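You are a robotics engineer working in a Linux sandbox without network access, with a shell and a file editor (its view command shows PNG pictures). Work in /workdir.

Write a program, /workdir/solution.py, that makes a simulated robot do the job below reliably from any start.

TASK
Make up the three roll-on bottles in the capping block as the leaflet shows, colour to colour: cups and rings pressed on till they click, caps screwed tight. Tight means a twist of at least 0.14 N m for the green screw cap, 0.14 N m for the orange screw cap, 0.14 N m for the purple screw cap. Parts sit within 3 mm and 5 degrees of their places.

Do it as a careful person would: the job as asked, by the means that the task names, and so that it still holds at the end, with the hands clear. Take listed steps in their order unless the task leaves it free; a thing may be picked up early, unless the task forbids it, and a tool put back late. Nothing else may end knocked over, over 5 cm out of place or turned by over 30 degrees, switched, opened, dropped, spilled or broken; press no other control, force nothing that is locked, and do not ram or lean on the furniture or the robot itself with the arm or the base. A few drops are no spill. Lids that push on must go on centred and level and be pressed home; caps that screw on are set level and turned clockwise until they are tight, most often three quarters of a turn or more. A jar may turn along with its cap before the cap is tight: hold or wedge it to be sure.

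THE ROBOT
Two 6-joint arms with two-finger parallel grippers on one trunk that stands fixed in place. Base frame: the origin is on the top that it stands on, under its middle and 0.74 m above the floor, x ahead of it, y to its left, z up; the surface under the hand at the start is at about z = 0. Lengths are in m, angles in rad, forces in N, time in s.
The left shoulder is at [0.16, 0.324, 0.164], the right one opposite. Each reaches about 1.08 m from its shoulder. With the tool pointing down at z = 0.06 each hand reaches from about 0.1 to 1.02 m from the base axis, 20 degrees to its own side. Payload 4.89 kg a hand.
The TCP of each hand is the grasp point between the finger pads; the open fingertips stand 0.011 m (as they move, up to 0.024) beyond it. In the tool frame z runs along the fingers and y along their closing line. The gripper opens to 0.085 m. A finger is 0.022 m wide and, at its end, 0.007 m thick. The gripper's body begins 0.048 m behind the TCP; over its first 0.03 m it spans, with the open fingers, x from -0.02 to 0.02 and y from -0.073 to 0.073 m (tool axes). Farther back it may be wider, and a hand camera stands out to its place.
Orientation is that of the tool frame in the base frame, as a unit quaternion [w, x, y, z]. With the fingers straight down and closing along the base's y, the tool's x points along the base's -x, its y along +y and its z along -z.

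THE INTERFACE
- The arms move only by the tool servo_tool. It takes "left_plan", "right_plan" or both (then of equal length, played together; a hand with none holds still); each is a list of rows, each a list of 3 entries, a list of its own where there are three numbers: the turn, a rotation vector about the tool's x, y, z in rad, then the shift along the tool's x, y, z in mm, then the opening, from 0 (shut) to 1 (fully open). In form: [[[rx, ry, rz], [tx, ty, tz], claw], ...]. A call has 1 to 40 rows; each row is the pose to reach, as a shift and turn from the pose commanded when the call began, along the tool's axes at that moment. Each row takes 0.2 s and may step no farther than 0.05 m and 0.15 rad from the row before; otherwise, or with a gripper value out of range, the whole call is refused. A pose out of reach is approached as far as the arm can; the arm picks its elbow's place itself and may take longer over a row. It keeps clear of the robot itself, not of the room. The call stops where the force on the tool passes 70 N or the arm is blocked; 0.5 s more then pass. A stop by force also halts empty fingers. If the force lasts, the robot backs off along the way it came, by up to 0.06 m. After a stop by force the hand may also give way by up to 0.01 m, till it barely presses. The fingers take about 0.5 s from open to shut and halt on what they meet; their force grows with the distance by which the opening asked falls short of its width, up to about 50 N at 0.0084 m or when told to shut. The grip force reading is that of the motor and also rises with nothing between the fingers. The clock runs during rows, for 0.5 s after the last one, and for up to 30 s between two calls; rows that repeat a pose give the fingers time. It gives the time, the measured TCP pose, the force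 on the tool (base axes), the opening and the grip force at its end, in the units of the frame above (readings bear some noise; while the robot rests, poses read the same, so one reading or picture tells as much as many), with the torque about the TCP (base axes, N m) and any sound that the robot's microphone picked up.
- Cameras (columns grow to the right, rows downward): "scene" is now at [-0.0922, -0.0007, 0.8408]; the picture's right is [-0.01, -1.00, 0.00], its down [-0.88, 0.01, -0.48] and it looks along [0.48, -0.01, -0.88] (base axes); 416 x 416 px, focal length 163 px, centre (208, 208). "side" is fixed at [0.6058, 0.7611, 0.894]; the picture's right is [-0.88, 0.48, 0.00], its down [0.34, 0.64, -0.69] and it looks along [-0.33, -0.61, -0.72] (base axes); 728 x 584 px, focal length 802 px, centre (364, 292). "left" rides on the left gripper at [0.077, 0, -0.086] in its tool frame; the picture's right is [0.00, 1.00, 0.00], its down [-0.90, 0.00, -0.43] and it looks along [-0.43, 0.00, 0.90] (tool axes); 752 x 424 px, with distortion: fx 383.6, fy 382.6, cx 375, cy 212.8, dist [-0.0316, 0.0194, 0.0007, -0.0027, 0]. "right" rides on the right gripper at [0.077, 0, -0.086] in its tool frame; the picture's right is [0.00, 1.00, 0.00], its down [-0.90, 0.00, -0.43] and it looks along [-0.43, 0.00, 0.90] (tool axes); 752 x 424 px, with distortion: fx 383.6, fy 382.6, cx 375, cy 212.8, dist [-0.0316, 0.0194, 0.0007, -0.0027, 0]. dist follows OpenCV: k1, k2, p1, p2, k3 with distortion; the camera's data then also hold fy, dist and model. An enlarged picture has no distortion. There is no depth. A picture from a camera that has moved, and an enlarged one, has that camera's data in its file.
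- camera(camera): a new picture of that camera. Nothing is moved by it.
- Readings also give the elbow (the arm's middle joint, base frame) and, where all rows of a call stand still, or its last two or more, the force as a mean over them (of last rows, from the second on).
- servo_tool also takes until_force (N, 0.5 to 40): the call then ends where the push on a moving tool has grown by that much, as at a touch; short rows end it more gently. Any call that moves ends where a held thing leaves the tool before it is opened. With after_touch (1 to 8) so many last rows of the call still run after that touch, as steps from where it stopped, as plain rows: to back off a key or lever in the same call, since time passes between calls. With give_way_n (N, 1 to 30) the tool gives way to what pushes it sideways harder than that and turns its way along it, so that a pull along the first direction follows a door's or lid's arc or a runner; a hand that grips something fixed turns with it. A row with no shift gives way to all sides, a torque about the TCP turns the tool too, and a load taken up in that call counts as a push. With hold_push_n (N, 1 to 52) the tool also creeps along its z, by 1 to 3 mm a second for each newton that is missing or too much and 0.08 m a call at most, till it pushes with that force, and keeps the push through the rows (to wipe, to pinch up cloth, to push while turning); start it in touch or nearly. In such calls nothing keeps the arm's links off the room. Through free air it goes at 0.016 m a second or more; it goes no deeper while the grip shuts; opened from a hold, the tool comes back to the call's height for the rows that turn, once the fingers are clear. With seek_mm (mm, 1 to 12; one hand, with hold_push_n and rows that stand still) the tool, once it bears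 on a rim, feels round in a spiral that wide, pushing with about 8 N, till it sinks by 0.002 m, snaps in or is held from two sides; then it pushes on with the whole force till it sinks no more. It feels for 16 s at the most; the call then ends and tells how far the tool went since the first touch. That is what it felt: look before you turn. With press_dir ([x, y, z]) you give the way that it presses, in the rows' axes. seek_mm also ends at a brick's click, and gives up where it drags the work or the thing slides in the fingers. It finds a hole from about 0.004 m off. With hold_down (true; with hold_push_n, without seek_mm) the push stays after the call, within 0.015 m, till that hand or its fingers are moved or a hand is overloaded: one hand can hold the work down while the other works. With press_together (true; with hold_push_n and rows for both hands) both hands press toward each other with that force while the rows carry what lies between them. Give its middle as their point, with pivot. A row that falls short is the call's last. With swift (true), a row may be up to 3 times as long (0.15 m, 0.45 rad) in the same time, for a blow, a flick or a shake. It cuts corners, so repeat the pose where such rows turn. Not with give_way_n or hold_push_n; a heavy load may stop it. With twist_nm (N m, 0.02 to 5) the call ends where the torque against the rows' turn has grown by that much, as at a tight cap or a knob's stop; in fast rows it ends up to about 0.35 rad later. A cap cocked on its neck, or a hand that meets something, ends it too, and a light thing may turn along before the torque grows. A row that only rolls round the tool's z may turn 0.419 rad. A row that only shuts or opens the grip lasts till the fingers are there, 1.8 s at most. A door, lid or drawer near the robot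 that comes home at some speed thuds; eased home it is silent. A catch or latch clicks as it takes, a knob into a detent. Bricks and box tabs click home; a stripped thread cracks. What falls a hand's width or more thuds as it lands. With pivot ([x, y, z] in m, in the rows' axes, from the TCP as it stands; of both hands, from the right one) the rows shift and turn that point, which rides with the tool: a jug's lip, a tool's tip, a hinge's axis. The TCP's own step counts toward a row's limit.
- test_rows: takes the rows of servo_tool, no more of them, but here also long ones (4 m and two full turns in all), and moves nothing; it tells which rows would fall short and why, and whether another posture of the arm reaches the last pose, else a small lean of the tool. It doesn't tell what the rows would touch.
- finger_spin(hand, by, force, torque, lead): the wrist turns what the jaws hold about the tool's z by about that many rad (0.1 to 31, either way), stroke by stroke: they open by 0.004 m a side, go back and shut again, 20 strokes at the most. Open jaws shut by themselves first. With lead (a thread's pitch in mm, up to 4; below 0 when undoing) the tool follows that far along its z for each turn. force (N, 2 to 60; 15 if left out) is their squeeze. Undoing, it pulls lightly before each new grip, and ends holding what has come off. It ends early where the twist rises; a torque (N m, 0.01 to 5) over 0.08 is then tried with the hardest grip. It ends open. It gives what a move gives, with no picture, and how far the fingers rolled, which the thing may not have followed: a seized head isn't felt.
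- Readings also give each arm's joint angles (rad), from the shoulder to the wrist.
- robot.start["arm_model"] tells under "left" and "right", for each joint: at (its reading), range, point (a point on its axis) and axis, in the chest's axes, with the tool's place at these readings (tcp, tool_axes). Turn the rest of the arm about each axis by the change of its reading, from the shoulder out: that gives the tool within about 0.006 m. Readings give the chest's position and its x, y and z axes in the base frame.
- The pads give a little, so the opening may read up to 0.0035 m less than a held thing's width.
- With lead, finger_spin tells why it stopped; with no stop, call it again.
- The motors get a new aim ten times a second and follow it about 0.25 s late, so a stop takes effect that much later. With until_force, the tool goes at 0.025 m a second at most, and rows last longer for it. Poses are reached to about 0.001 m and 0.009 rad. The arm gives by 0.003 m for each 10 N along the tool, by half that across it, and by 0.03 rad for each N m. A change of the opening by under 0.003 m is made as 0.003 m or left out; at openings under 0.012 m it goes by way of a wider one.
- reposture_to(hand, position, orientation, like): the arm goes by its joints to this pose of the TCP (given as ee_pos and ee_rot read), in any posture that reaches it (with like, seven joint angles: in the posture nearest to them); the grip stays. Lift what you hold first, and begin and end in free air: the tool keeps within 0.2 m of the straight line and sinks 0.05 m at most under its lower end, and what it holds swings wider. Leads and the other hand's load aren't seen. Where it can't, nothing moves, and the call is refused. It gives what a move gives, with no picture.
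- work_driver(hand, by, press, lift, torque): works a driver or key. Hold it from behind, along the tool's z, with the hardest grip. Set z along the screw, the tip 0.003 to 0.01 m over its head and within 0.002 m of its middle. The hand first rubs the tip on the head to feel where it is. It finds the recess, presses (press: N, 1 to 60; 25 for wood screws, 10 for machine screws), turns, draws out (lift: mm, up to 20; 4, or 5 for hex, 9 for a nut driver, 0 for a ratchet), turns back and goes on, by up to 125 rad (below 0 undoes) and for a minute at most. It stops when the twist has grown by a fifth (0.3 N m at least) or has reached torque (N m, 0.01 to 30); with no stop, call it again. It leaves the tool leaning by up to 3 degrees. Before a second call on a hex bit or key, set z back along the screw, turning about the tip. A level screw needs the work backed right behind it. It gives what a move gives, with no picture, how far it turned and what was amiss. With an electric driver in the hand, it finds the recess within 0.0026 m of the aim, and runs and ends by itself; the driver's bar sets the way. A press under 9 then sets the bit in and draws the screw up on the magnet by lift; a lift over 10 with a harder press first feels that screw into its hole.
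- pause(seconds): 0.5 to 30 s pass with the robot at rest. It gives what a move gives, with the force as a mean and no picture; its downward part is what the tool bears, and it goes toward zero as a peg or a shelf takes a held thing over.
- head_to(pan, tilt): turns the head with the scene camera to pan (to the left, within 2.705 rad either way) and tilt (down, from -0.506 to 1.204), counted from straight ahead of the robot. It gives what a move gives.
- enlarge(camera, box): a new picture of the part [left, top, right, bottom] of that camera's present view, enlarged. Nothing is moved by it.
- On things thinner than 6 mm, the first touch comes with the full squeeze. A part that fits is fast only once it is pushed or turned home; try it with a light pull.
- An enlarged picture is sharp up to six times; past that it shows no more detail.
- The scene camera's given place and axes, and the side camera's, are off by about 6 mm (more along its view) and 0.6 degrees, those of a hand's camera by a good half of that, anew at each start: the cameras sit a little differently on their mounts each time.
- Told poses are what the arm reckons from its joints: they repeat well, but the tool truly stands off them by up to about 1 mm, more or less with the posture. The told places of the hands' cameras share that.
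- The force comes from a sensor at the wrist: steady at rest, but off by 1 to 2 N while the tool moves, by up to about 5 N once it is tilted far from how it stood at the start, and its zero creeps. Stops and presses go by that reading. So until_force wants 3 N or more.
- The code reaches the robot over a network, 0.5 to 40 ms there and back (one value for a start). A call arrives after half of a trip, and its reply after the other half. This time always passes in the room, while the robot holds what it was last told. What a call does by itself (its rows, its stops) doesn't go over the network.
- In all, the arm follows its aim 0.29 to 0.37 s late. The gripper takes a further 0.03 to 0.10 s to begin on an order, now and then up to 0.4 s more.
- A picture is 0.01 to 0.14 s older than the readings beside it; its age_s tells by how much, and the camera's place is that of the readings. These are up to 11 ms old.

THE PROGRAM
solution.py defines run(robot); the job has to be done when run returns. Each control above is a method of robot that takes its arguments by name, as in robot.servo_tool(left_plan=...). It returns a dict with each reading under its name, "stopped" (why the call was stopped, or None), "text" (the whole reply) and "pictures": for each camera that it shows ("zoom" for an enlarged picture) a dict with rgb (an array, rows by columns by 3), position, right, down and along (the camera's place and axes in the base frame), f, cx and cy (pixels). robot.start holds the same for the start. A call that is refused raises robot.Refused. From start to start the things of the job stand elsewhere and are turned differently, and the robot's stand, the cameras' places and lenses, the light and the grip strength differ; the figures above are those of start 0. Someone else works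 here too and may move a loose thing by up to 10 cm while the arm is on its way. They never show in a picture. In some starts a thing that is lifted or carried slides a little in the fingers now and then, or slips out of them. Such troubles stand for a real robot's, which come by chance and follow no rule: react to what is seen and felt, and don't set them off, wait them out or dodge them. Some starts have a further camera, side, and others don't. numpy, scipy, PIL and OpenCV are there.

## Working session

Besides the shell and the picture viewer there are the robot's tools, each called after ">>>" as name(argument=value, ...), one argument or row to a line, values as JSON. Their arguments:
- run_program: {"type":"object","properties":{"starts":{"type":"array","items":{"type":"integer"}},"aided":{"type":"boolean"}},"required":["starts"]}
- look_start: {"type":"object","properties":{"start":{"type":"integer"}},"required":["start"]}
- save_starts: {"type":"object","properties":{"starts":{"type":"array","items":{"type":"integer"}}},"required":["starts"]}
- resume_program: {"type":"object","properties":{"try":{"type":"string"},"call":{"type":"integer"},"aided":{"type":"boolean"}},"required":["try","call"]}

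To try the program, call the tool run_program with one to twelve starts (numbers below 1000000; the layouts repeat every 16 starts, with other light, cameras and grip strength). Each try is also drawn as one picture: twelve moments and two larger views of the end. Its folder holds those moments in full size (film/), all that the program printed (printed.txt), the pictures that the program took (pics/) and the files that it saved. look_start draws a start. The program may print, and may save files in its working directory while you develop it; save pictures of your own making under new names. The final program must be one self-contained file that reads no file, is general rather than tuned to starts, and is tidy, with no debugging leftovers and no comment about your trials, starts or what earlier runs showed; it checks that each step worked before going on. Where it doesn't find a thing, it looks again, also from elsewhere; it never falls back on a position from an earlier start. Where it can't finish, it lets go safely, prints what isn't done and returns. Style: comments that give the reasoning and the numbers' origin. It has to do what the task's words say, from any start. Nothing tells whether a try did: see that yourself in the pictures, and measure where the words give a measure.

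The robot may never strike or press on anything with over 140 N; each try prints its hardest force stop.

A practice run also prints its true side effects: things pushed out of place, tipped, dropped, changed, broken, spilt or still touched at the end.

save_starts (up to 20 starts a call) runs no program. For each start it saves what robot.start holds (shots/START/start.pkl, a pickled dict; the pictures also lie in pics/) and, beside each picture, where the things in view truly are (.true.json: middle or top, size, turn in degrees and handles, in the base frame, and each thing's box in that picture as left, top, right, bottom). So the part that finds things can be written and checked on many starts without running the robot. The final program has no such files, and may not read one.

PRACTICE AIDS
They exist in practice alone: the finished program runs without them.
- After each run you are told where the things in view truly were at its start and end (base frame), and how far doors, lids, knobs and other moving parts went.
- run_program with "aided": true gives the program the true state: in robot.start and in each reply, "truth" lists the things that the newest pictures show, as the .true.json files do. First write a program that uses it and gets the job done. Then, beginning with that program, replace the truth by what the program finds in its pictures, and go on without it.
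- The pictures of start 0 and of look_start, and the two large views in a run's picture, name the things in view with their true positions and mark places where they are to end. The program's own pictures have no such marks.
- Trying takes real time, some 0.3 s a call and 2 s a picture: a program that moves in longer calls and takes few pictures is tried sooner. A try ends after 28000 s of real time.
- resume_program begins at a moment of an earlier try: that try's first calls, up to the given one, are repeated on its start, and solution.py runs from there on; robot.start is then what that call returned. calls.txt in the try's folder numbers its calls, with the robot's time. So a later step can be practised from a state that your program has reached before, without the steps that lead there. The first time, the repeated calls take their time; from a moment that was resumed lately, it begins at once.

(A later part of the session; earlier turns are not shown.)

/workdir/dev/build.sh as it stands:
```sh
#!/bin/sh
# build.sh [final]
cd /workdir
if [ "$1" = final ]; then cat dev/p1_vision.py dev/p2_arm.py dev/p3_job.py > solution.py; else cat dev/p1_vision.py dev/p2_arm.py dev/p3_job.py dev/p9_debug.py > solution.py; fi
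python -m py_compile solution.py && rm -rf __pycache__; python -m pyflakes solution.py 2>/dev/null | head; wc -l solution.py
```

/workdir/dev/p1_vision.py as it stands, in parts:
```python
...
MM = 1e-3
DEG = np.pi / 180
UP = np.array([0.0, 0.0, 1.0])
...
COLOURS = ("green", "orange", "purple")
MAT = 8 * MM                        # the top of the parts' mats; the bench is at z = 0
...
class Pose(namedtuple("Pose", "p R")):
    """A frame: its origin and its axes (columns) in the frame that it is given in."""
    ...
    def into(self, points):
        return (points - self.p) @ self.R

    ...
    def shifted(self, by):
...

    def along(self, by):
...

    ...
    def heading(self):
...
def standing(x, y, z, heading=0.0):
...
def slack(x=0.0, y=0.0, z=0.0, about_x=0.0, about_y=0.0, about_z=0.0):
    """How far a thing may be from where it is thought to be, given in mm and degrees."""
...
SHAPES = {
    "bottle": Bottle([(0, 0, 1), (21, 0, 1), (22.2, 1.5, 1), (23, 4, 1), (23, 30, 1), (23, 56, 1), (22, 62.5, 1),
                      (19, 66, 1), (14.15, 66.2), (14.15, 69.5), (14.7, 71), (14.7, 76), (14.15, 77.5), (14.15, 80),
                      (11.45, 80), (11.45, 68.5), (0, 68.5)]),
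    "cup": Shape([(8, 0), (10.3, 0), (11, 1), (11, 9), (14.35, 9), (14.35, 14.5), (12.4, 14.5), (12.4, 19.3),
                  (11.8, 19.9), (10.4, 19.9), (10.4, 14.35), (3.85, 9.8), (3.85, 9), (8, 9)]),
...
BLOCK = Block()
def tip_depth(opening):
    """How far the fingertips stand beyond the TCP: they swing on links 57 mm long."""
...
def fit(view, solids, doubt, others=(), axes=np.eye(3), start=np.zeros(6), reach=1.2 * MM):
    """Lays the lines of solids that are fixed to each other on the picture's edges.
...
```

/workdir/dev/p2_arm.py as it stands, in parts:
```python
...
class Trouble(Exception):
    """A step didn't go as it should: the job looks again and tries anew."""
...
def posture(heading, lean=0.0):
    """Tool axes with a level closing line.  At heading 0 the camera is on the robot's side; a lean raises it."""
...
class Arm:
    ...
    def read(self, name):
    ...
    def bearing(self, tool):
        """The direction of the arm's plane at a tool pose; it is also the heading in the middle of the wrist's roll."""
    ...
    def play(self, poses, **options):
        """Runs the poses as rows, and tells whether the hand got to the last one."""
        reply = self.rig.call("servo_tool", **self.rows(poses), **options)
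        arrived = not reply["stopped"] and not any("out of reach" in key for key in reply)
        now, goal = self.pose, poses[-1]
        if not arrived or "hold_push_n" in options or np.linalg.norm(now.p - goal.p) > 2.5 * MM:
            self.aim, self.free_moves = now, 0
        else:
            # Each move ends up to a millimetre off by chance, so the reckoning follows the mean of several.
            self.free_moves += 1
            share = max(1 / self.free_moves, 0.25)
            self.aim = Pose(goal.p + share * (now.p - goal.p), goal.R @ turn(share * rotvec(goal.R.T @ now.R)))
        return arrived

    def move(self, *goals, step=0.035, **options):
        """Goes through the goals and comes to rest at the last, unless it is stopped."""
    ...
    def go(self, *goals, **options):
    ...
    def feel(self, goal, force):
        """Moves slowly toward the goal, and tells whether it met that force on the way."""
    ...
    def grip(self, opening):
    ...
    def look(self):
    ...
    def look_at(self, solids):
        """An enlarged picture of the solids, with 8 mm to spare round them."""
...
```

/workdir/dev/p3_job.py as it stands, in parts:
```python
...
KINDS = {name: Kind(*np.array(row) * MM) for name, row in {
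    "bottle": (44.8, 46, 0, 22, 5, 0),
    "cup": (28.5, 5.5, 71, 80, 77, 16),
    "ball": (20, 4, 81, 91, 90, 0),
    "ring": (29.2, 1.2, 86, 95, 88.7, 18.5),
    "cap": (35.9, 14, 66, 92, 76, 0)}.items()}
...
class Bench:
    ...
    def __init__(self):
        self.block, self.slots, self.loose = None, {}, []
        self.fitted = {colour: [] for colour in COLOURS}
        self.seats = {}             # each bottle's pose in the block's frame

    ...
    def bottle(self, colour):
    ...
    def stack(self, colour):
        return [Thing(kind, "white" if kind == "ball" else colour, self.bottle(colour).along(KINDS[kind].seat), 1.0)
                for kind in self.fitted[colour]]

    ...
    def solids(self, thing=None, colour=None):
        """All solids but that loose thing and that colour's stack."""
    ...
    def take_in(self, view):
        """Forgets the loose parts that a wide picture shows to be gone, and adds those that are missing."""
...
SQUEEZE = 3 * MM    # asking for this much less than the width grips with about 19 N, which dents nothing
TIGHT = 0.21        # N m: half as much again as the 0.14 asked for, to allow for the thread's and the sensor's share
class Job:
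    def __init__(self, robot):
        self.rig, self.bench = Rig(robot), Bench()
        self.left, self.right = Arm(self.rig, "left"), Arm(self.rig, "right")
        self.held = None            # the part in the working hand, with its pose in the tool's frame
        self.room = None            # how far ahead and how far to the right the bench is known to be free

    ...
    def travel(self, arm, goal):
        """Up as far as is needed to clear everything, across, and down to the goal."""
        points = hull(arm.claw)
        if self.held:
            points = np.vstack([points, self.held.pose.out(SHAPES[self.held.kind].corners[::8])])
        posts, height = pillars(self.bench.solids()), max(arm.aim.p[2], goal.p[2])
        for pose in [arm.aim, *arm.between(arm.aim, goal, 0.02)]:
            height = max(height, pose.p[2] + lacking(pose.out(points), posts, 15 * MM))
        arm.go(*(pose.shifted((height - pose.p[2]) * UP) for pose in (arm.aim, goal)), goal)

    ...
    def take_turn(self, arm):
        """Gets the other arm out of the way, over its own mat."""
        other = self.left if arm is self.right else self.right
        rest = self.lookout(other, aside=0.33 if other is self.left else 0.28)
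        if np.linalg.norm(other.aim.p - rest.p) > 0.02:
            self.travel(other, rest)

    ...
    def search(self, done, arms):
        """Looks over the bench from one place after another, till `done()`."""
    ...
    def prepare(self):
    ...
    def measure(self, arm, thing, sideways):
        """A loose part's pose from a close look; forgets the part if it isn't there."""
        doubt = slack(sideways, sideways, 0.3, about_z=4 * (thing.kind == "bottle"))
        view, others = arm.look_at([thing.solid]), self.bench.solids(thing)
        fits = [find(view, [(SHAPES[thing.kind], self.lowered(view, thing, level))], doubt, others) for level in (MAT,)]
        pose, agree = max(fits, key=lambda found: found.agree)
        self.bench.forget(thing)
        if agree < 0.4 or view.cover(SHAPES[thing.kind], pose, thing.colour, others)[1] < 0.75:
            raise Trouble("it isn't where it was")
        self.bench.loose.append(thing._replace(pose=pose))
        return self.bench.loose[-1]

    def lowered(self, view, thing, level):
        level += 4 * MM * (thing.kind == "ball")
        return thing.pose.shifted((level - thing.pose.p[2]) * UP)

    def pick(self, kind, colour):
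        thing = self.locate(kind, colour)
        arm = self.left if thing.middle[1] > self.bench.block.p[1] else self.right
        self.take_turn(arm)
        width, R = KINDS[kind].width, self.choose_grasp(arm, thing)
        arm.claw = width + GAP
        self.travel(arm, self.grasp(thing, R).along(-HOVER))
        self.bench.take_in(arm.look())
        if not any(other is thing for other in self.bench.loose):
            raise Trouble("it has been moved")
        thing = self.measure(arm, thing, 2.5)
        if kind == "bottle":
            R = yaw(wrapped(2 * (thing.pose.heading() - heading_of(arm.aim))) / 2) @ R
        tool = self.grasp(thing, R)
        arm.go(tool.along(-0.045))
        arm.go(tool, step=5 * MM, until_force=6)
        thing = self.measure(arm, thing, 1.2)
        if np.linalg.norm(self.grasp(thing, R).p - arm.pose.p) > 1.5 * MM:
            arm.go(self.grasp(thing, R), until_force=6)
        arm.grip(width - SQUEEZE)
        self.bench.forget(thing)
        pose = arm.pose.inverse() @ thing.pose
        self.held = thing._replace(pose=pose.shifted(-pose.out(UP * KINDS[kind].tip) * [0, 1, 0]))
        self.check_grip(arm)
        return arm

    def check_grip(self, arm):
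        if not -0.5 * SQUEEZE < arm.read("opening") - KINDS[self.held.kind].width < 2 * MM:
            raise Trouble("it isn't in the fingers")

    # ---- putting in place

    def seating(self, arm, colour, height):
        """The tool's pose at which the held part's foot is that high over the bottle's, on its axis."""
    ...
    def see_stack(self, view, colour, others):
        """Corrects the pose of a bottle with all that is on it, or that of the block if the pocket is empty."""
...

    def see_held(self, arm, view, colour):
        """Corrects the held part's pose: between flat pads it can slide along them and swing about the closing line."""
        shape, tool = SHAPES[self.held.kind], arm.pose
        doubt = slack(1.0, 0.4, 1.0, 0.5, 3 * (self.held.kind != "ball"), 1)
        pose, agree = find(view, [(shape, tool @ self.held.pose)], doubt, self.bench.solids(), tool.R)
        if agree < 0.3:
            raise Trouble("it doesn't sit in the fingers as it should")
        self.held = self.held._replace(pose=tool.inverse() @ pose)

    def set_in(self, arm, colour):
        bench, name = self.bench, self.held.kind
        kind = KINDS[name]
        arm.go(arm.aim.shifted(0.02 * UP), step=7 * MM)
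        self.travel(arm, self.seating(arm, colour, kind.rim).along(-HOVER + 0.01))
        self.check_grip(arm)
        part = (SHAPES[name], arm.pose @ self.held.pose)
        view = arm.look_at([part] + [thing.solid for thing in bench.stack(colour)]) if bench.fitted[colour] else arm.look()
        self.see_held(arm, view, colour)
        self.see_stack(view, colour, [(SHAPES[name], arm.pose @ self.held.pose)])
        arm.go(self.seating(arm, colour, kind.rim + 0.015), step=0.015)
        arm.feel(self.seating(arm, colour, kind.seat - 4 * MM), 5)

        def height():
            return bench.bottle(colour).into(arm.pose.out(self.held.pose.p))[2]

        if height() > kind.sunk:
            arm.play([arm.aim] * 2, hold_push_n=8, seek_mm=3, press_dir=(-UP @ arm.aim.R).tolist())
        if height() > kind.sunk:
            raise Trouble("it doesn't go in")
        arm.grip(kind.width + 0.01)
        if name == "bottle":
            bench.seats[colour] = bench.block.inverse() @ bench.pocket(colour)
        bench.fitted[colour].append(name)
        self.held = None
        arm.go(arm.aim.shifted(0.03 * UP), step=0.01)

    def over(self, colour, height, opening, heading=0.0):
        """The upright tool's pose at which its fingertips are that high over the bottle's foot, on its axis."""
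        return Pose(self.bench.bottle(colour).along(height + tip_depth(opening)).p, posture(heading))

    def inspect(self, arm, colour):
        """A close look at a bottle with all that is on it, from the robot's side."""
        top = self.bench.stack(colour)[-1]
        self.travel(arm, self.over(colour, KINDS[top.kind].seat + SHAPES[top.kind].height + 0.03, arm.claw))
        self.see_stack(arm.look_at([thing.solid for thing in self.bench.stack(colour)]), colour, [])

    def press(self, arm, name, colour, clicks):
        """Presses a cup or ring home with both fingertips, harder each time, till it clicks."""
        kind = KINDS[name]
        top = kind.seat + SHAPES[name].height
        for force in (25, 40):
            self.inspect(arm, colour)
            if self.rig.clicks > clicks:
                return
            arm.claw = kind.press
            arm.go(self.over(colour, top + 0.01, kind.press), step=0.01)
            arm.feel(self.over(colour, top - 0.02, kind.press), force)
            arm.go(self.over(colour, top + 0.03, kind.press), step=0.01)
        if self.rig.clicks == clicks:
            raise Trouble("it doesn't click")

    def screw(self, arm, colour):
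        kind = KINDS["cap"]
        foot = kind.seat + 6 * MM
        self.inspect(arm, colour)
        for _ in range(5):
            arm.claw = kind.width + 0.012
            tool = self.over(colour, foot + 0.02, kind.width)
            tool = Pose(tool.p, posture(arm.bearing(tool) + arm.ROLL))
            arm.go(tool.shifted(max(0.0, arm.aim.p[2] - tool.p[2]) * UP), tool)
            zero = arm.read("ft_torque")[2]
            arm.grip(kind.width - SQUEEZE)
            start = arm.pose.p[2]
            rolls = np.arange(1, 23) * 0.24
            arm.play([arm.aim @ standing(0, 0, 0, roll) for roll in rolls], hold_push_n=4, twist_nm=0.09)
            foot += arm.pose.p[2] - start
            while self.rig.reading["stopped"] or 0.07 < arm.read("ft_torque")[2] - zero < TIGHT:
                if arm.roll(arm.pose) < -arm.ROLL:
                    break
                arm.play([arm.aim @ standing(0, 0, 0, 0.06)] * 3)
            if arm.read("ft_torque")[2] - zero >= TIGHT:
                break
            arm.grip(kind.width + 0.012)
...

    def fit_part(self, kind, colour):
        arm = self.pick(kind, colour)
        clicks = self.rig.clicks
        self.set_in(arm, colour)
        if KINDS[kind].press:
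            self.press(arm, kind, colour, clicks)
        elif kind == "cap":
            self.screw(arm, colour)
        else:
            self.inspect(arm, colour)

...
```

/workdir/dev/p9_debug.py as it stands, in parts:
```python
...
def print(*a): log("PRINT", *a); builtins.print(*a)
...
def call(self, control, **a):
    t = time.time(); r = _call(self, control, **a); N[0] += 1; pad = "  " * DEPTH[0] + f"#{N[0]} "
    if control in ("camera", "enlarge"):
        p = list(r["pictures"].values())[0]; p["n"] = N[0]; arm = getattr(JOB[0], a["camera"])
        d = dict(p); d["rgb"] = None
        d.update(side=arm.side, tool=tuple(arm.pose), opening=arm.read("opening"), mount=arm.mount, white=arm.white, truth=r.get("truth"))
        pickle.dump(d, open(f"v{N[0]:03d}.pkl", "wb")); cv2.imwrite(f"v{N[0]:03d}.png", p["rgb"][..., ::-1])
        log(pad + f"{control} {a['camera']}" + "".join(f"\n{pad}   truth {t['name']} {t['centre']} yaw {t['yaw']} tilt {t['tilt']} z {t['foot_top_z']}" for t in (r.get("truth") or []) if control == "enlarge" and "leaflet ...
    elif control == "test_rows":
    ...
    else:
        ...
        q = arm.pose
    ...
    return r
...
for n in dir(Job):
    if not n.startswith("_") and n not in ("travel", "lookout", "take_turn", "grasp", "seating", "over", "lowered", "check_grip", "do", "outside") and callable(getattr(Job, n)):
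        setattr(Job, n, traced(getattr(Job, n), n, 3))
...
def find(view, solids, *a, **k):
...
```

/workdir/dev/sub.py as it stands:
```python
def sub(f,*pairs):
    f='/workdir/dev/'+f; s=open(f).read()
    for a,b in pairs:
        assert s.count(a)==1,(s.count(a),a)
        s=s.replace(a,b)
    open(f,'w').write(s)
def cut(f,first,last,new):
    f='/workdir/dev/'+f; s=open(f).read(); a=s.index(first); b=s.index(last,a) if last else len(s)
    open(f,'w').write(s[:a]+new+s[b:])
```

>>> resume_program(
  try="016_start0",
  call=296,
  aided=true,
)

```text
start 0: the program ran to its end; ended at 628 s after 83 calls; force stops 0; side effects: none; picture: runs/017_start0/film.png
truly, at the start (base frame, m): green roll-on bottle middle [0.419, 0.235, 0.048], turned -92.0 degrees; roller ball middle [0.266, 0.348, 0.022], turned 170.0 degrees; orange roll-on bottle middle [0.405, 0.152, 0.048], turned -111.0 degrees; roller ball middle [0.252, 0.264, 0.022], turned 170.0 degrees; purple roll-on bottle middle [0.434, 0.319, 0.048], turned -96.0 degrees; roller ball middle [0.237, 0.181, 0.022], turned 170.0 degrees; green ball cup middle [0.321, 0.166, 0.018], turned -100.0 degrees; green snap ring middle [0.309, -0.415, 0.014], turned -88.0 degrees; green screw cap middle [0.416, -0.327, 0.03], turned -88.0 degrees; orange ball cup middle [0.35, 0.334, 0.018], turned -100.0 degrees; orange snap ring middle [0.303, -0.245, 0.014], turned -88.0 degrees; orange screw cap middle [0.418, -0.412, 0.03], turned -88.0 degrees; purple ball cup middle [0.336, 0.25, 0.018], turned -100.0 degrees; purple snap ring middle [0.306, -0.33, 0.014], turned -88.0 degrees; purple screw cap middle [0.413, -0.242, 0.03], turned -88.0 degrees; leaflet middle [0.607, 0.042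, 0.133], turned -91.0 degrees
truly, at the end (base frame, m): green roll-on bottle middle [0.345, 0.028, 0.054], turned -98.0 degrees; roller ball middle [0.345, 0.028, 0.105], turned -169.0 degrees; orange roll-on bottle middle [0.345, -0.051, 0.054], turned -90.0 degrees; roller ball middle [0.345, -0.051, 0.105], turned 168.0 degrees; purple roll-on bottle middle [0.346, -0.129, 0.054], turned -90.0 degrees; roller ball middle [0.346, -0.129, 0.105], turned 169.0 degrees; green ball cup middle [0.345, 0.028, 0.095], turned -107.0 degrees; green snap ring middle [0.345, 0.028, 0.105], turned 175.0 degrees; green screw cap middle [0.345, 0.028, 0.102], turned -155.0 degrees; orange ball cup middle [0.345, -0.051, 0.095], turned -100.0 degrees; orange snap ring middle [0.345, -0.051, 0.105], turned -87.0 degrees; orange screw cap middle [0.418, -0.412, 0.03], turned -88.0 degrees; purple ball cup middle [0.346, -0.129, 0.095], turned -100.0 degrees; purple snap ring middle [0.346, -0.129, 0.105], turned -163.0 degrees; purple screw cap middle [0.413, -0.242, 0.03], turned -88.0 degrees; capping block middle [0.345, -0.05, 0.018], turned -90.0 degrees
```

```bash
cd /workdir; cut -c1-260 runs/017*/log.txt | sed -e 's/None None//' -e "s/[(')]//g"
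```

```text
start t=570.3 z=0.1244 yaw=-153.5 F=[0.3, 0.0, 2.5] Tz=-0.02 op=0.0352  [roll-o, -99.0, ball c, -108.0, snap r, 174.0, screw , -30.0, g bloc, -90.0]
1.5 t=572.2 z=0.1238 yaw=120.5 F=[3.6, 2.0, 0.0] Tz=0.03 op=0.0352  [roll-o, -100.0, ball c, -109.0, snap r, 173.0, screw , -116.0, g bloc, -90.0]
0 t=573.2 z=0.1238 yaw=116.9 F=[2.3, 2.3, 0.2] Tz=0.03 op=0.0352  [roll-o, -99.0, ball c, -109.0, snap r, 173.0, screw , -120.0, g bloc, -90.0]
1 t=574.3 z=0.1238 yaw=113.6 F=[3.6, 2.7, 0.5] Tz=0.05 op=0.0352  [roll-o, -99.0, ball c, -109.0, snap r, 173.0, screw , -123.0, g bloc, -90.0]
2 t=575.4 z=0.1237 yaw=110.4 F=[3.4, 2.2, 0.0] Tz=0.04 op=0.0352  [roll-o, -99.0, ball c, -109.0, snap r, 173.0, screw , -126.0, g bloc, -90.0]
3 t=576.4 z=0.1237 yaw=107.0 F=[3.7, 0.8, 0.2] Tz=0.05 op=0.0352  [roll-o, -99.0, ball c, -109.0, snap r, 174.0, screw , -129.0, g bloc, -90.0]
4 t=577.5 z=0.1237 yaw=103.3 F=[3.6, 1.1, 0.3] Tz=0.07 op=0.0352  [roll-o, -100.0, ball c, -109.0, snap r, 173.0, screw , -133.0, g bloc, -90.0]
5 t=578.5 z=0.1237 yaw=100.0 F=[4.0, 0.9, 0.1] Tz=0.11 op=0.0352  [roll-o, -100.0, ball c, -109.0, snap r, 173.0, screw , -136.0, g bloc, -90.0]
6 t=579.6 z=0.1237 yaw=96.5 F=[4.1, 1.8, 0.1] Tz=0.13 op=0.0352  [roll-o, -100.0, ball c, -109.0, snap r, 173.0, screw , -140.0, g bloc, -90.0]
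7 t=580.6 z=0.1236 yaw=93.4 F=[4.5, 1.3, 0.3] Tz=0.18 op=0.0352  [roll-o, -100.0, ball c, -110.0, snap r, 173.0, screw , -143.0, g bloc, -90.0]
8 t=581.7 z=0.1236 yaw=89.7 F=[3.8, 1.1, -0.2] Tz=0.21 op=0.0352  [roll-o, -100.0, ball c, -110.0, snap r, 173.0, screw , -147.0, g bloc, -90.0]
9 t=582.7 z=0.1236 yaw=86.3 F=[4.3, 1.1, 0.0] Tz=0.23 op=0.0352  [roll-o, -100.0, ball c, -110.0, snap r, 172.0, screw , -150.0, g bloc, -90.0]
10 t=583.8 z=0.1236 yaw=83.1 F=[4.2, 1.1, 0.2] Tz=0.25 op=0.0352  [roll-o, -100.0, ball c, -110.0, snap r, 172.0, screw , -153.0, g bloc, -90.0]
11 t=584.8 z=0.1236 yaw=79.7 F=[4.3, 1.1, -0.3] Tz=0.25 op=0.0352  [roll-o, -100.0, ball c, -110.0, snap r, 172.0, screw , -157.0, g bloc, -90.0]
12 t=585.9 z=0.1237 yaw=76.6 F=[4.2, 1.7, 0.5] Tz=0.37 op=0.0355  [roll-o, -100.0, ball c, -110.0, snap r, 172.0, screw , -158.0, g bloc, -90.0]
13 t=586.9 z=0.1238 yaw=72.9 F=[3.7, 1.0, 0.3] Tz=0.32 op=0.0355  [roll-o, -100.0, ball c, -110.0, snap r, 172.0, screw , -158.0, g bloc, -90.0]
14 t=588.0 z=0.1237 yaw=69.4 F=[4.3, 0.6, 0.1] Tz=0.28 op=0.0359  [roll-o, -100.0, ball c, -110.0, snap r, 172.0, screw , -158.0, g bloc, -90.0]
15 t=589.0 z=0.1236 yaw=65.8 F=[3.4, 1.0, 0.5] Tz=0.23 op=0.0359  [roll-o, -100.0, ball c, -110.0, snap r, 173.0, screw , -157.0, g bloc, -90.0]
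16 t=590.1 z=0.1236 yaw=62.3 F=[3.0, 0.5, 0.4] Tz=0.17 op=0.0355  [roll-o, -100.0, ball c, -109.0, snap r, 173.0, screw , -157.0, g bloc, -90.0]
17 t=591.1 z=0.1236 yaw=58.8 F=[2.7, 0.4, 0.3] Tz=0.15 op=0.0355  [roll-o, -100.0, ball c, -109.0, snap r, 173.0, screw , -157.0, g bloc, -90.0]
18 t=592.2 z=0.1236 yaw=55.9 F=[1.5, -0.3, -0.1] Tz=0.27 op=0.0352  [roll-o, -100.0, ball c, -110.0, snap r, 172.0, screw , -158.0, g bloc, -90.0]
19 t=593.2 z=0.1236 yaw=52.5 F=[4.0, 1.2, 0.1] Tz=0.4 op=0.0355  [roll-o, -100.0, ball c, -110.0, snap r, 172.0, screw , -158.0, g bloc, -90.0]
20 t=594.3 z=0.1235 yaw=49.1 F=[3.0, -0.1, 0.1] Tz=0.29 op=0.0359  [roll-o, -100.0, ball c, -110.0, snap r, 172.0, screw , -158.0, g bloc, -90.0]
21 t=595.4 z=0.1235 yaw=45.3 F=[1.6, -0.1, 0.0] Tz=0.24 op=0.0359  [roll-o, -100.0, ball c, -110.0, snap r, 172.0, screw , -158.0, g bloc, -90.0]
pause t=598.9 z=0.1234 yaw=45.3 F=[1.9, 0.2, -0.3] Tz=0.22 op=0.0359  [roll-o, -100.0, ball c, -110.0, snap r, 172.0, screw , -158.0, g bloc, -90.0]
open t=600.3 z=0.1237 yaw=44.8 F=[0.3, 0.8, -0.3] Tz=-0.01 op=0.0481  [roll-o, -99.0, ball c, -109.0, snap r, 173.0, screw , -157.0, g bloc, -90.0]
shut t=602.0 z=0.1238 yaw=44.8 F=[0.2, 0.7, 0.1] Tz=-0.01 op=0.0359  [roll-o, -98.0, ball c, -108.0, snap r, 174.0, screw , -156.0, g bloc, -90.0]
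back 0 t=603.0 z=0.1238 yaw=47.0 F=[0.4, 0.8, 0.1] Tz=0.01 op=0.0359  [roll-o, -96.0, ball c, -106.0, snap r, 176.0, screw , -154.0, g bloc, -90.0]
back 1 t=604.1 z=0.1238 yaw=49.5 F=[0.3, 0.8, -0.1] Tz=0.01 op=0.0359  [roll-o, -94.0, ball c, -103.0, snap r, 179.0, screw , -151.0, g bloc, -90.0]
back 2 t=605.1 z=0.1238 yaw=51.6 F=[-0.1, 0.7, 0.0] Tz=-0.01 op=0.0359  [roll-o, -92.0, ball c, -101.0, snap r, -179.0, screw , -149.0, g bloc, -90.0]
back 3 t=606.2 z=0.1238 yaw=54.1 F=[0.3, 0.5, -0.1] Tz=0.0 op=0.0359  [roll-o, -89.0, ball c, -99.0, snap r, -177.0, screw , -147.0, g bloc, -90.0]
back 4 t=607.2 z=0.1238 yaw=56.2 F=[0.7, 0.7, 0.1] Tz=0.0 op=0.0359  [roll-o, -87.0, ball c, -97.0, snap r, -175.0, screw , -144.0, g bloc, -90.0]
back 5 t=608.3 z=0.1238 yaw=58.6 F=[0.3, 0.3, 0.2] Tz=0.0 op=0.0359  [roll-o, -85.0, ball c, -94.0, snap r, -172.0, screw , -142.0, g bloc, -90.0]
again 0 t=609.3 z=0.1238 yaw=56.5 F=[0.2, 0.5, 0.4] Tz=0.0 op=0.0359  [roll-o, -87.0, ball c, -96.0, snap r, -174.0, screw , -144.0, g bloc, -90.0]
again 1 t=610.4 z=0.1237 yaw=54.3 F=[0.0, 0.2, 0.0] Tz=-0.01 op=0.0359  [roll-o, -89.0, ball c, -99.0, snap r, -176.0, screw , -146.0, g bloc, -90.0]
again 2 t=611.5 z=0.1237 yaw=51.6 F=[-0.1, 0.3, -0.1] Tz=0.0 op=0.0359  [roll-o, -92.0, ball c, -101.0, snap r, -179.0, screw , -149.0, g bloc, -90.0]
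again 3 t=612.5 z=0.1237 yaw=49.5 F=[0.4, 0.2, 0.5] Tz=0.0 op=0.0359  [roll-o, -94.0, ball c, -103.0, snap r, 179.0, screw , -151.0, g bloc, -90.0]
again 4 t=613.6 z=0.1237 yaw=47.1 F=[0.0, 0.6, 0.2] Tz=0.04 op=0.0359  [roll-o, -96.0, ball c, -106.0, snap r, 176.0, screw , -154.0, g bloc, -90.0]
again 5 t=614.6 z=0.1238 yaw=45.0 F=[0.6, 0.3, 0.2] Tz=0.0 op=0.0359  [roll-o, -98.0, ball c, -108.0, snap r, 174.0, screw , -156.0, g bloc, -90.0]
again 6 t=615.7 z=0.1236 yaw=43.1 F=[1.2, 0.1, 0.3] Tz=0.2 op=0.0359  [roll-o, -100.0, ball c, -110.0, snap r, 173.0, screw , -158.0, g bloc, -90.0]
again 7 t=616.7 z=0.1236 yaw=40.9 F=[0.9, -0.3, 0.2] Tz=0.17 op=0.0359  [roll-o, -100.0, ball c, -110.0, snap r, 173.0, screw , -158.0, g bloc, -90.0]
spin: t=628.5 p=[344.3  28.4 123.7] err=[ 0.   0.1 -0.7] rot=[ 1.000e-03  7.000e-03 -3.024e+00] F=[0.3, 0.4, 0.1] T=[-0.05, 0.05, -0.01] op=0.0533 g=0.0 stop=the twist at the wrist rose to the torque asked for dt=22.1
     {fingers rolled: 0.0, strokes: 2} | fingers rolled: 0.0 / strokes: 2 / stopped: the twist at the wrist rose to the torque asked for
spin t=628.5 z=0.1237 yaw=33.2 F=[0.3, 0.4, 0.1] Tz=-0.01 op=0.0533 the twist at the wrist rose to the torqu None [roll-o, -98.0, ball c, -107.0, snap r, 175.0, screw , -155.0, g bloc, -90.0]
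```

```bash
cd /workdir
cat > dev/summ.py <<'E'
# summ.py RUN [start] : one line per part
import sys,glob,re
for d in sorted(glob.glob(f'/workdir/runs/{int(sys.argv[1]):03d}_start{sys.argv[2] if len(sys.argv)>2 else "*"}'),key=lambda d:int(d.split('start')[1])):
    print('==',d.split('/')[-1]); line=''; ctx=''
    for l in open(d+'/log.txt'):
        s=l.strip()
        if s.startswith('fit_part('): print(line) if line else 0; line=s[9:-1].replace(', ',' ')[:10].ljust(10)
        elif m:=re.match(r'(see_held|measure|see_stack|see_top|press|screw|set_in|inspect)\(',s): ctx=m[1]
        elif m:=re.match(r'choose_grasp -> R\(h=(\S+),lean=(\S+)\)',s): line+=f' h{m[1]}/{m[2]}'
        elif m:=re.match(r'find .*agree=([\d.]+)\) moved \[(.*?)\]',s):
            line+=f" {ctx[4:5].upper() if ctx.startswith('see') else 'm'}{m[1][1:]}"+(f"[{','.join(m[2].split())}]" if ctx=='see_held' or max(abs(float(x)) for x in m[2].split())>1.5 and ctx!='measure' else '')
        elif s.startswith('#') and ' t=' in s:
            z=re.search(r'\[(.*?)\]',s)[1].split()[2]
            if 'seek_mm' in s: line+=f' SEEK@{z}'
            elif m:=re.search(r"until_force': (\d+)\} \{",s): line+=f' uf{m[1]}@{z}'
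            elif 'twist_nm' in s: line+=' tw'
            elif 'hold_push' in s: line+=' PUSH'
            if 'left the tool' in s: line+=f' SLIP@{z}'
            if m:=re.search(r"'heard': '(.*?)'",s): line+=' '+m[1]
        elif s.startswith(('PRINT','Traceback','END')): line+=' | '+s[:70]
    print(line)
E
python dev/summ.py 16 2; python dev/summ.py 16 3
```

```text
== 016_start2
bottle pur h3/5 m.73 m.71 H.66[0.4,-0.2,-0.7] S.00 uf5@83.6 S.74
bottle ora h-13/5 m.82 m.74 H.64[-0.,-0.4,-0.8] S.00 uf5@82.9 S.72
bottle gre h6/0 m.75 m.70 H.62[0.6,-0.6,-0.8] S.97 uf5@82.2 S.73
cup purple h-0/0 m.70 m.68 H.67[0.2,-0.2,-0.3] S.74 uf5@116.6 S.54 uf25@129. snap S.61
cup orange h-0/0 m.72 m.72 H.67[0.1,-0.3,-0.3] S.74 uf5@116.3 S.53 uf25@130.2 S.58 uf40@129.2 snap
cup green  h-0/0 m.67 m.65 H.65[1.,-0.2,0.4] S.73 uf5@116.6 S.50 uf25@130.2 S.53 uf40@129.2 snap
ball purpl h-0/0 m.00 m.00 H.81[1.,0.,-0.5] S.75 uf5@128.7 S.59
ball orang h-0/0 m.00 m.92 H.94[1.1,-0.,1.] S.76 uf5@129.1 S.61
ball green h-30/10 m.00 m.97 H.93[0.6,-0.4,-1.4] S.75 uf5@129.9 S.60
ring green h75/35 m.84 m.83 H.90[0.1,-0.6,0.1] S.62 uf5@128. S.61 uf25@136.3 S.58 uf40@135.3 snap
ring orang h-0/0 m.92 m.77 H.91[0.4,-0.1,-0.7] S.72 uf5@126.2 S.58 uf25@135.1 snap S.70
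ring purpl h60/15 m.90 m.79 H.91[-0.1,-0.7,0.1] S.70 uf5@127.8 S.46 uf25@136.1 S.60 uf40@135.1 snap
cap green  h45/15 m.71 m.63 H.77[0.4,-0.6,-1.] S.69 uf5@126.1 S.62 tw tw tw tw tw | PRINT green cap: it doesn't come tight | PRINT Not done: it doesn't come tight | END 811.2365145683289
== 016_start3
bottle pur h5/0 m.75 m.68 H.62[0.5,0.3,-0.7] S.00 uf5@82.8 S.65
bottle ora h-12/5 m.81 m.72 H.64[-0.,0.,-0.9] S.99 uf5@83.7 S.73
bottle gre h8/0 m.70 m.61 H.51[0.6,-0.2,-0.8] S.97 uf5@83.1 S.64
cup purple h-0/0 m.60 m.60 H.62[1.4,-0.2,0.1] S.72 uf5@116.3 S.42 uf25@129.6 snap S.56
cup orange h-0/0 m.67 m.69 H.65[0.5,-0.1,-0.1] S.73 uf5@116.3 S.44 uf25@129.6 snap S.60
cup green  h-0/0 m.59 m.55 H.60[0.4,-0.3,-0.5] S.65 uf5@116.5 S.44 uf25@130.8 S.47 uf40@129.3 snap
ball purpl h-0/0 m.00 m.90 H.88[0.8,-0.4,-0.4] S.70 uf5@129.4 S.56
ball orang h-0/10 m.00 m.98 H.95[0.7,-0.3,-1.] S.74 uf5@130.2 S.59
ball green h-0/10 m.00 m.00 H.88[0.8,-0.4,-0.8] S.69 uf5@130.1 S.57
ring green h90/40 m.88 m.76 H.84[-0.6,0.3,0.3] S.64 uf5@127.3 S.51 uf25@134.9 snap S.57
ring orang h-0/0 m.92 m.74 H.90[0.4,0.3,-0.4] S.72 uf5@125.8 S.47 uf25@134.6 snap S.70
ring purpl h75/20 m.92 m.81 H.82[0.1,0.2,0.1] S.72 uf5@128.5 S.52 uf25@134.8 snap S.66
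cap green  h60/15 m.81 m.77 H.71[-0.1,0.4,-0.1] S.67 uf5@125.7 S.63 tw tw tw tw tw | PRINT green cap: it doesn't come tight | PRINT Not done: it doesn't come tight | END 776.5575728416443
```

```bash
cd /workdir/dev && python - <<'E'
from sub import *
sub('p3_job.py',
('''        self.fitted = {colour: [] for colour in COLOURS}
''','''        self.fitted = {colour: {} for colour in COLOURS}    # kind: the height of its foot over the bottle's
'''),
('''self.bottle(colour).along(KINDS[kind].seat), 1.0)
                for kind in self.fitted[colour]]''','''self.bottle(colour).along(height), 1.0)
                for kind, height in self.fitted[colour].items()]'''),
('''        self.held = None            # the part in the working hand, with its pose in the tool's frame
''','''        self.arm = self.left        # the arm at work
        self.held = None            # the part in its hand, with its pose in the tool's frame
'''),
('''        if self.held:
            points =''','''        if self.held and arm is self.arm:
            points ='''),
('''        other = self.left if arm is self.right else self.right
''','''        self.arm, other = arm, self.left if arm is self.right else self.right
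'''),
('''        fits = [find(view, [(SHAPES[thing.kind], self.lowered(view, thing, level))], doubt, others) for level in (MAT,)]
        pose, agree = max(fits, key=lambda found: found.agree)
''','''        pose, agree = find(view, [thing.solid], doubt + slack(z=2.0), others)
        levels = np.array([0, MAT, BLOCK.height] + [MAT + 4.5 * MM] * (thing.kind == "ball"))
        level = levels[np.abs(levels - pose.p[2]).argmin()]
        if abs(level - pose.p[2]) < 4 * MM:
            pose = pose.shifted((view.eye - pose.p) * (level - pose.p[2]) / (view.eye[2] - pose.p[2]))
            pose, agree = fit(view, [(SHAPES[thing.kind], pose)], doubt, others)
'''),
('''    def lowered(self, view, thing, level):
        level += 4 * MM * (thing.kind == "ball")
        return thing.pose.shifted((level - thing.pose.p[2]) * UP)

''',''),
('''        self.check_grip(arm)
        return arm

    def check_grip(self, arm):
        if not -0.5 * SQUEEZE < arm.read("opening") - KINDS[self.held.kind].width < 2 * MM:
            raise Trouble("it isn't in the fingers")
''','''        self.check_grip(arm)
        arm.go(arm.aim.shifted(0.02 * UP), step=7 * MM)

    def holding(self, arm):
        return self.held is not None and arm.read("opening") > arm.claw + 0.5 * SQUEEZE

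    def check_grip(self, arm):
        if not self.holding(arm):
            raise Trouble("it isn't in the fingers")
'''),
('''        arm.go(arm.aim.shifted(0.02 * UP), step=7 * MM)
        self.travel(arm, self.seating''','''        self.travel(arm, self.seating'''),
('''        if height() > kind.sunk:
            arm.play(''','''        self.check_grip(arm)
        if height() > kind.sunk:
            arm.play('''),
('''        bench.fitted[colour].append(name)
''','''        bench.fitted[colour][name] = kind.seat + {"cup": MM, "ring": MM, "cap": 6 * MM}.get(name, 0)
'''),
)
cut('p3_job.py','    def over(self',None,'''    def over(self, colour, height, opening, heading=0.0):
        """The upright tool's pose at which its fingertips are that high over the bottle's foot, on its axis."""
        return Pose(self.bench.bottle(colour).along(height + tip_depth(opening)).p, posture(heading))

    def inspect(self, arm, colour):
        """A close look at a bottle from the robot's side.  Gives how far its top part stands above its seat."""
        bench = self.bench
        top = bench.stack(colour)[-1]
        self.travel(arm, self.over(colour, KINDS[top.kind].seat + SHAPES[top.kind].height + 0.03, arm.claw))
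        view = arm.look_at([thing.solid for thing in bench.stack(colour)])
        self.see_stack(view, colour, [])
        return self.see_top(view, colour) if top.kind != "bottle" else 0.0

    def see_top(self, view, colour):
        bench = self.bench
        *below, top = bench.stack(colour)
        tilt = 2 * (top.kind != "ball")
        pose, agree = find(view, [top.solid], slack(0.25, 0.25, 2, tilt, tilt),
                           bench.solids(colour=colour) + [thing.solid for thing in below])
        if agree < 0.3 or pose.tilt() > 6 * DEG:
            raise Trouble("it doesn't sit on the bottle as it should")
        return bench.bottle(colour).into(pose.p)[2] - KINDS[top.kind].seat

    def press(self, arm, name, colour):
        """Presses a cup or ring home with both fingertips, till it clicks."""
        kind = KINDS[name]
        top = kind.seat + SHAPES[name].height
        self.inspect(arm, colour)
        if self.rig.clicks == self.clicks:
            arm.claw = kind.press
            arm.go(self.over(colour, top + 0.01, kind.press), step=0.01)
            arm.feel(self.over(colour, top - 0.02, kind.press), 36)
            if self.rig.clicks == self.clicks:
                arm.play([arm.aim] * 20, hold_push_n=50)
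            arm.go(self.over(colour, top + 0.03, kind.press), step=0.01)
        if self.rig.clicks == self.clicks:
            raise Trouble("it doesn't click")
        self.bench.fitted[colour][name] = kind.seat

    def take_cap(self, arm, colour, heading):
        kind = KINDS["cap"]
        arm.claw = kind.width + 0.012
        tool = self.over(colour, self.bench.fitted[colour]["cap"] + 0.02, kind.width, heading)
        arm.go(tool.shifted(max(0.0, arm.aim.p[2] - tool.p[2]) * UP), tool)
        zero = arm.read("ft_torque")[2]
        arm.grip(kind.width - SQUEEZE)
        return zero

    def stroke(self, arm, colour):
        """One clockwise stroke of the wrist on the cap; tells whether it came tight."""
        zero = self.take_cap(arm, colour, arm.bearing(arm.aim) + arm.ROLL)
        start, tight = arm.pose.p[2], False
        # The light push starts the thread and follows it down; the stroke leaves 0.9 rad for the steps after it.
        rolls = np.arange(0.24, 2 * arm.ROLL - 0.8, 0.24)
        if not arm.play([arm.aim @ standing(0, 0, 0, roll) for roll in rolls], hold_push_n=4, twist_nm=0.14):
            # That stop takes the twist off, so it is read in small steps that end with the twist still on.
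            for _ in range(12):
                arm.go(arm.aim @ standing(0, 0, 0, 0.07))
                tight = arm.read("ft_torque")[2] - zero >= TIGHT
                if tight:
                    break
        fitted = self.bench.fitted[colour]
        fitted["cap"] = max(fitted["cap"] + arm.pose.p[2] - start, KINDS["cap"].seat)
        arm.grip(KINDS["cap"].width + 0.012)
        return tight

    def screw(self, arm, colour):
        self.inspect(arm, colour)
        if not any(self.stroke(arm, colour) for _ in range(6)):
            raise Trouble("it doesn't come tight")
        if self.inspect(arm, colour) > 2 * MM:
            raise Trouble("it jams before it is down")
        # The bottle has turned along as far as its pocket lets it: turn it back by the cap, which takes no twist.
        for _ in range(3):
            off = self.bench.seats[colour].heading()
            if abs(off) < 2 * DEG:
                return
            self.take_cap(arm, colour, 0.0)
            arm.go(arm.aim @ standing(0, 0, 0, off))
            arm.grip(KINDS["cap"].width + 0.012)
            self.bench.seats[colour] @= standing(0, 0, 0, -off)
            self.inspect(arm, colour)
        raise Trouble("the bottle doesn't stand square")

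    def fit_part(self, kind, colour):
        if kind not in self.bench.fitted[colour]:
            if not self.held:
                self.pick(kind, colour)
            self.clicks = self.rig.clicks
            self.set_in(self.arm, colour)
        if KINDS[kind].press:
            self.press(self.arm, kind, colour)
        elif kind == "cap":
            self.screw(self.arm, colour)
        else:
            self.inspect(self.arm, colour)

    def regroup(self):
        """After a trouble: backs the hand off and, if it is empty, looks at what lies under it."""
        arm = self.arm
        if not self.holding(arm):
            if self.held:
                self.rig.call("pause", seconds=1.5)
                arm.look()
            self.held = None
            arm.grip(max(arm.claw, arm.read("opening") + 0.01))
        arm.move(arm.aim.shifted(0.05 * UP))
        if not self.held:
            self.bench.take_in(arm.look())

    def do(self):
        self.prepare()
        going = sorted(COLOURS, key=self.bench.slots.get)
        for kind in KINDS:
            for colour in going[::-1] if kind in ("ring", "cap") else going[:]:
                for attempt in range(5):
                    try:
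                        self.fit_part(kind, colour)
                        break
                    except Trouble as trouble:
                        print(f"{colour} {kind}: {trouble}")
                        self.regroup()
                else:
                    going.remove(colour)
                    if self.held:
                        raise Trouble("still held")


def run(robot):
    job = Job(robot)
    try:
        job.do()
    except Trouble as trouble:
        print("Not done:", trouble)
    for arm in (job.left, job.right):
        arm.move(arm.aim.shifted(max(0.0, 0.3 - arm.aim.p[2]) * UP))
''')
sub('p9_debug.py',('"check_grip", "do", "outside")','"check_grip", "do", "outside", "holding")'),
 ('''if control == "enlarge" and "leaflet" not in t["name"]))''','''if (control == "enlarge" or t["tilt"] > 3) and "leaflet" not in t["name"]))'''))
E
cd .. && dev/build.sh
```

```text
1359 solution.py
```

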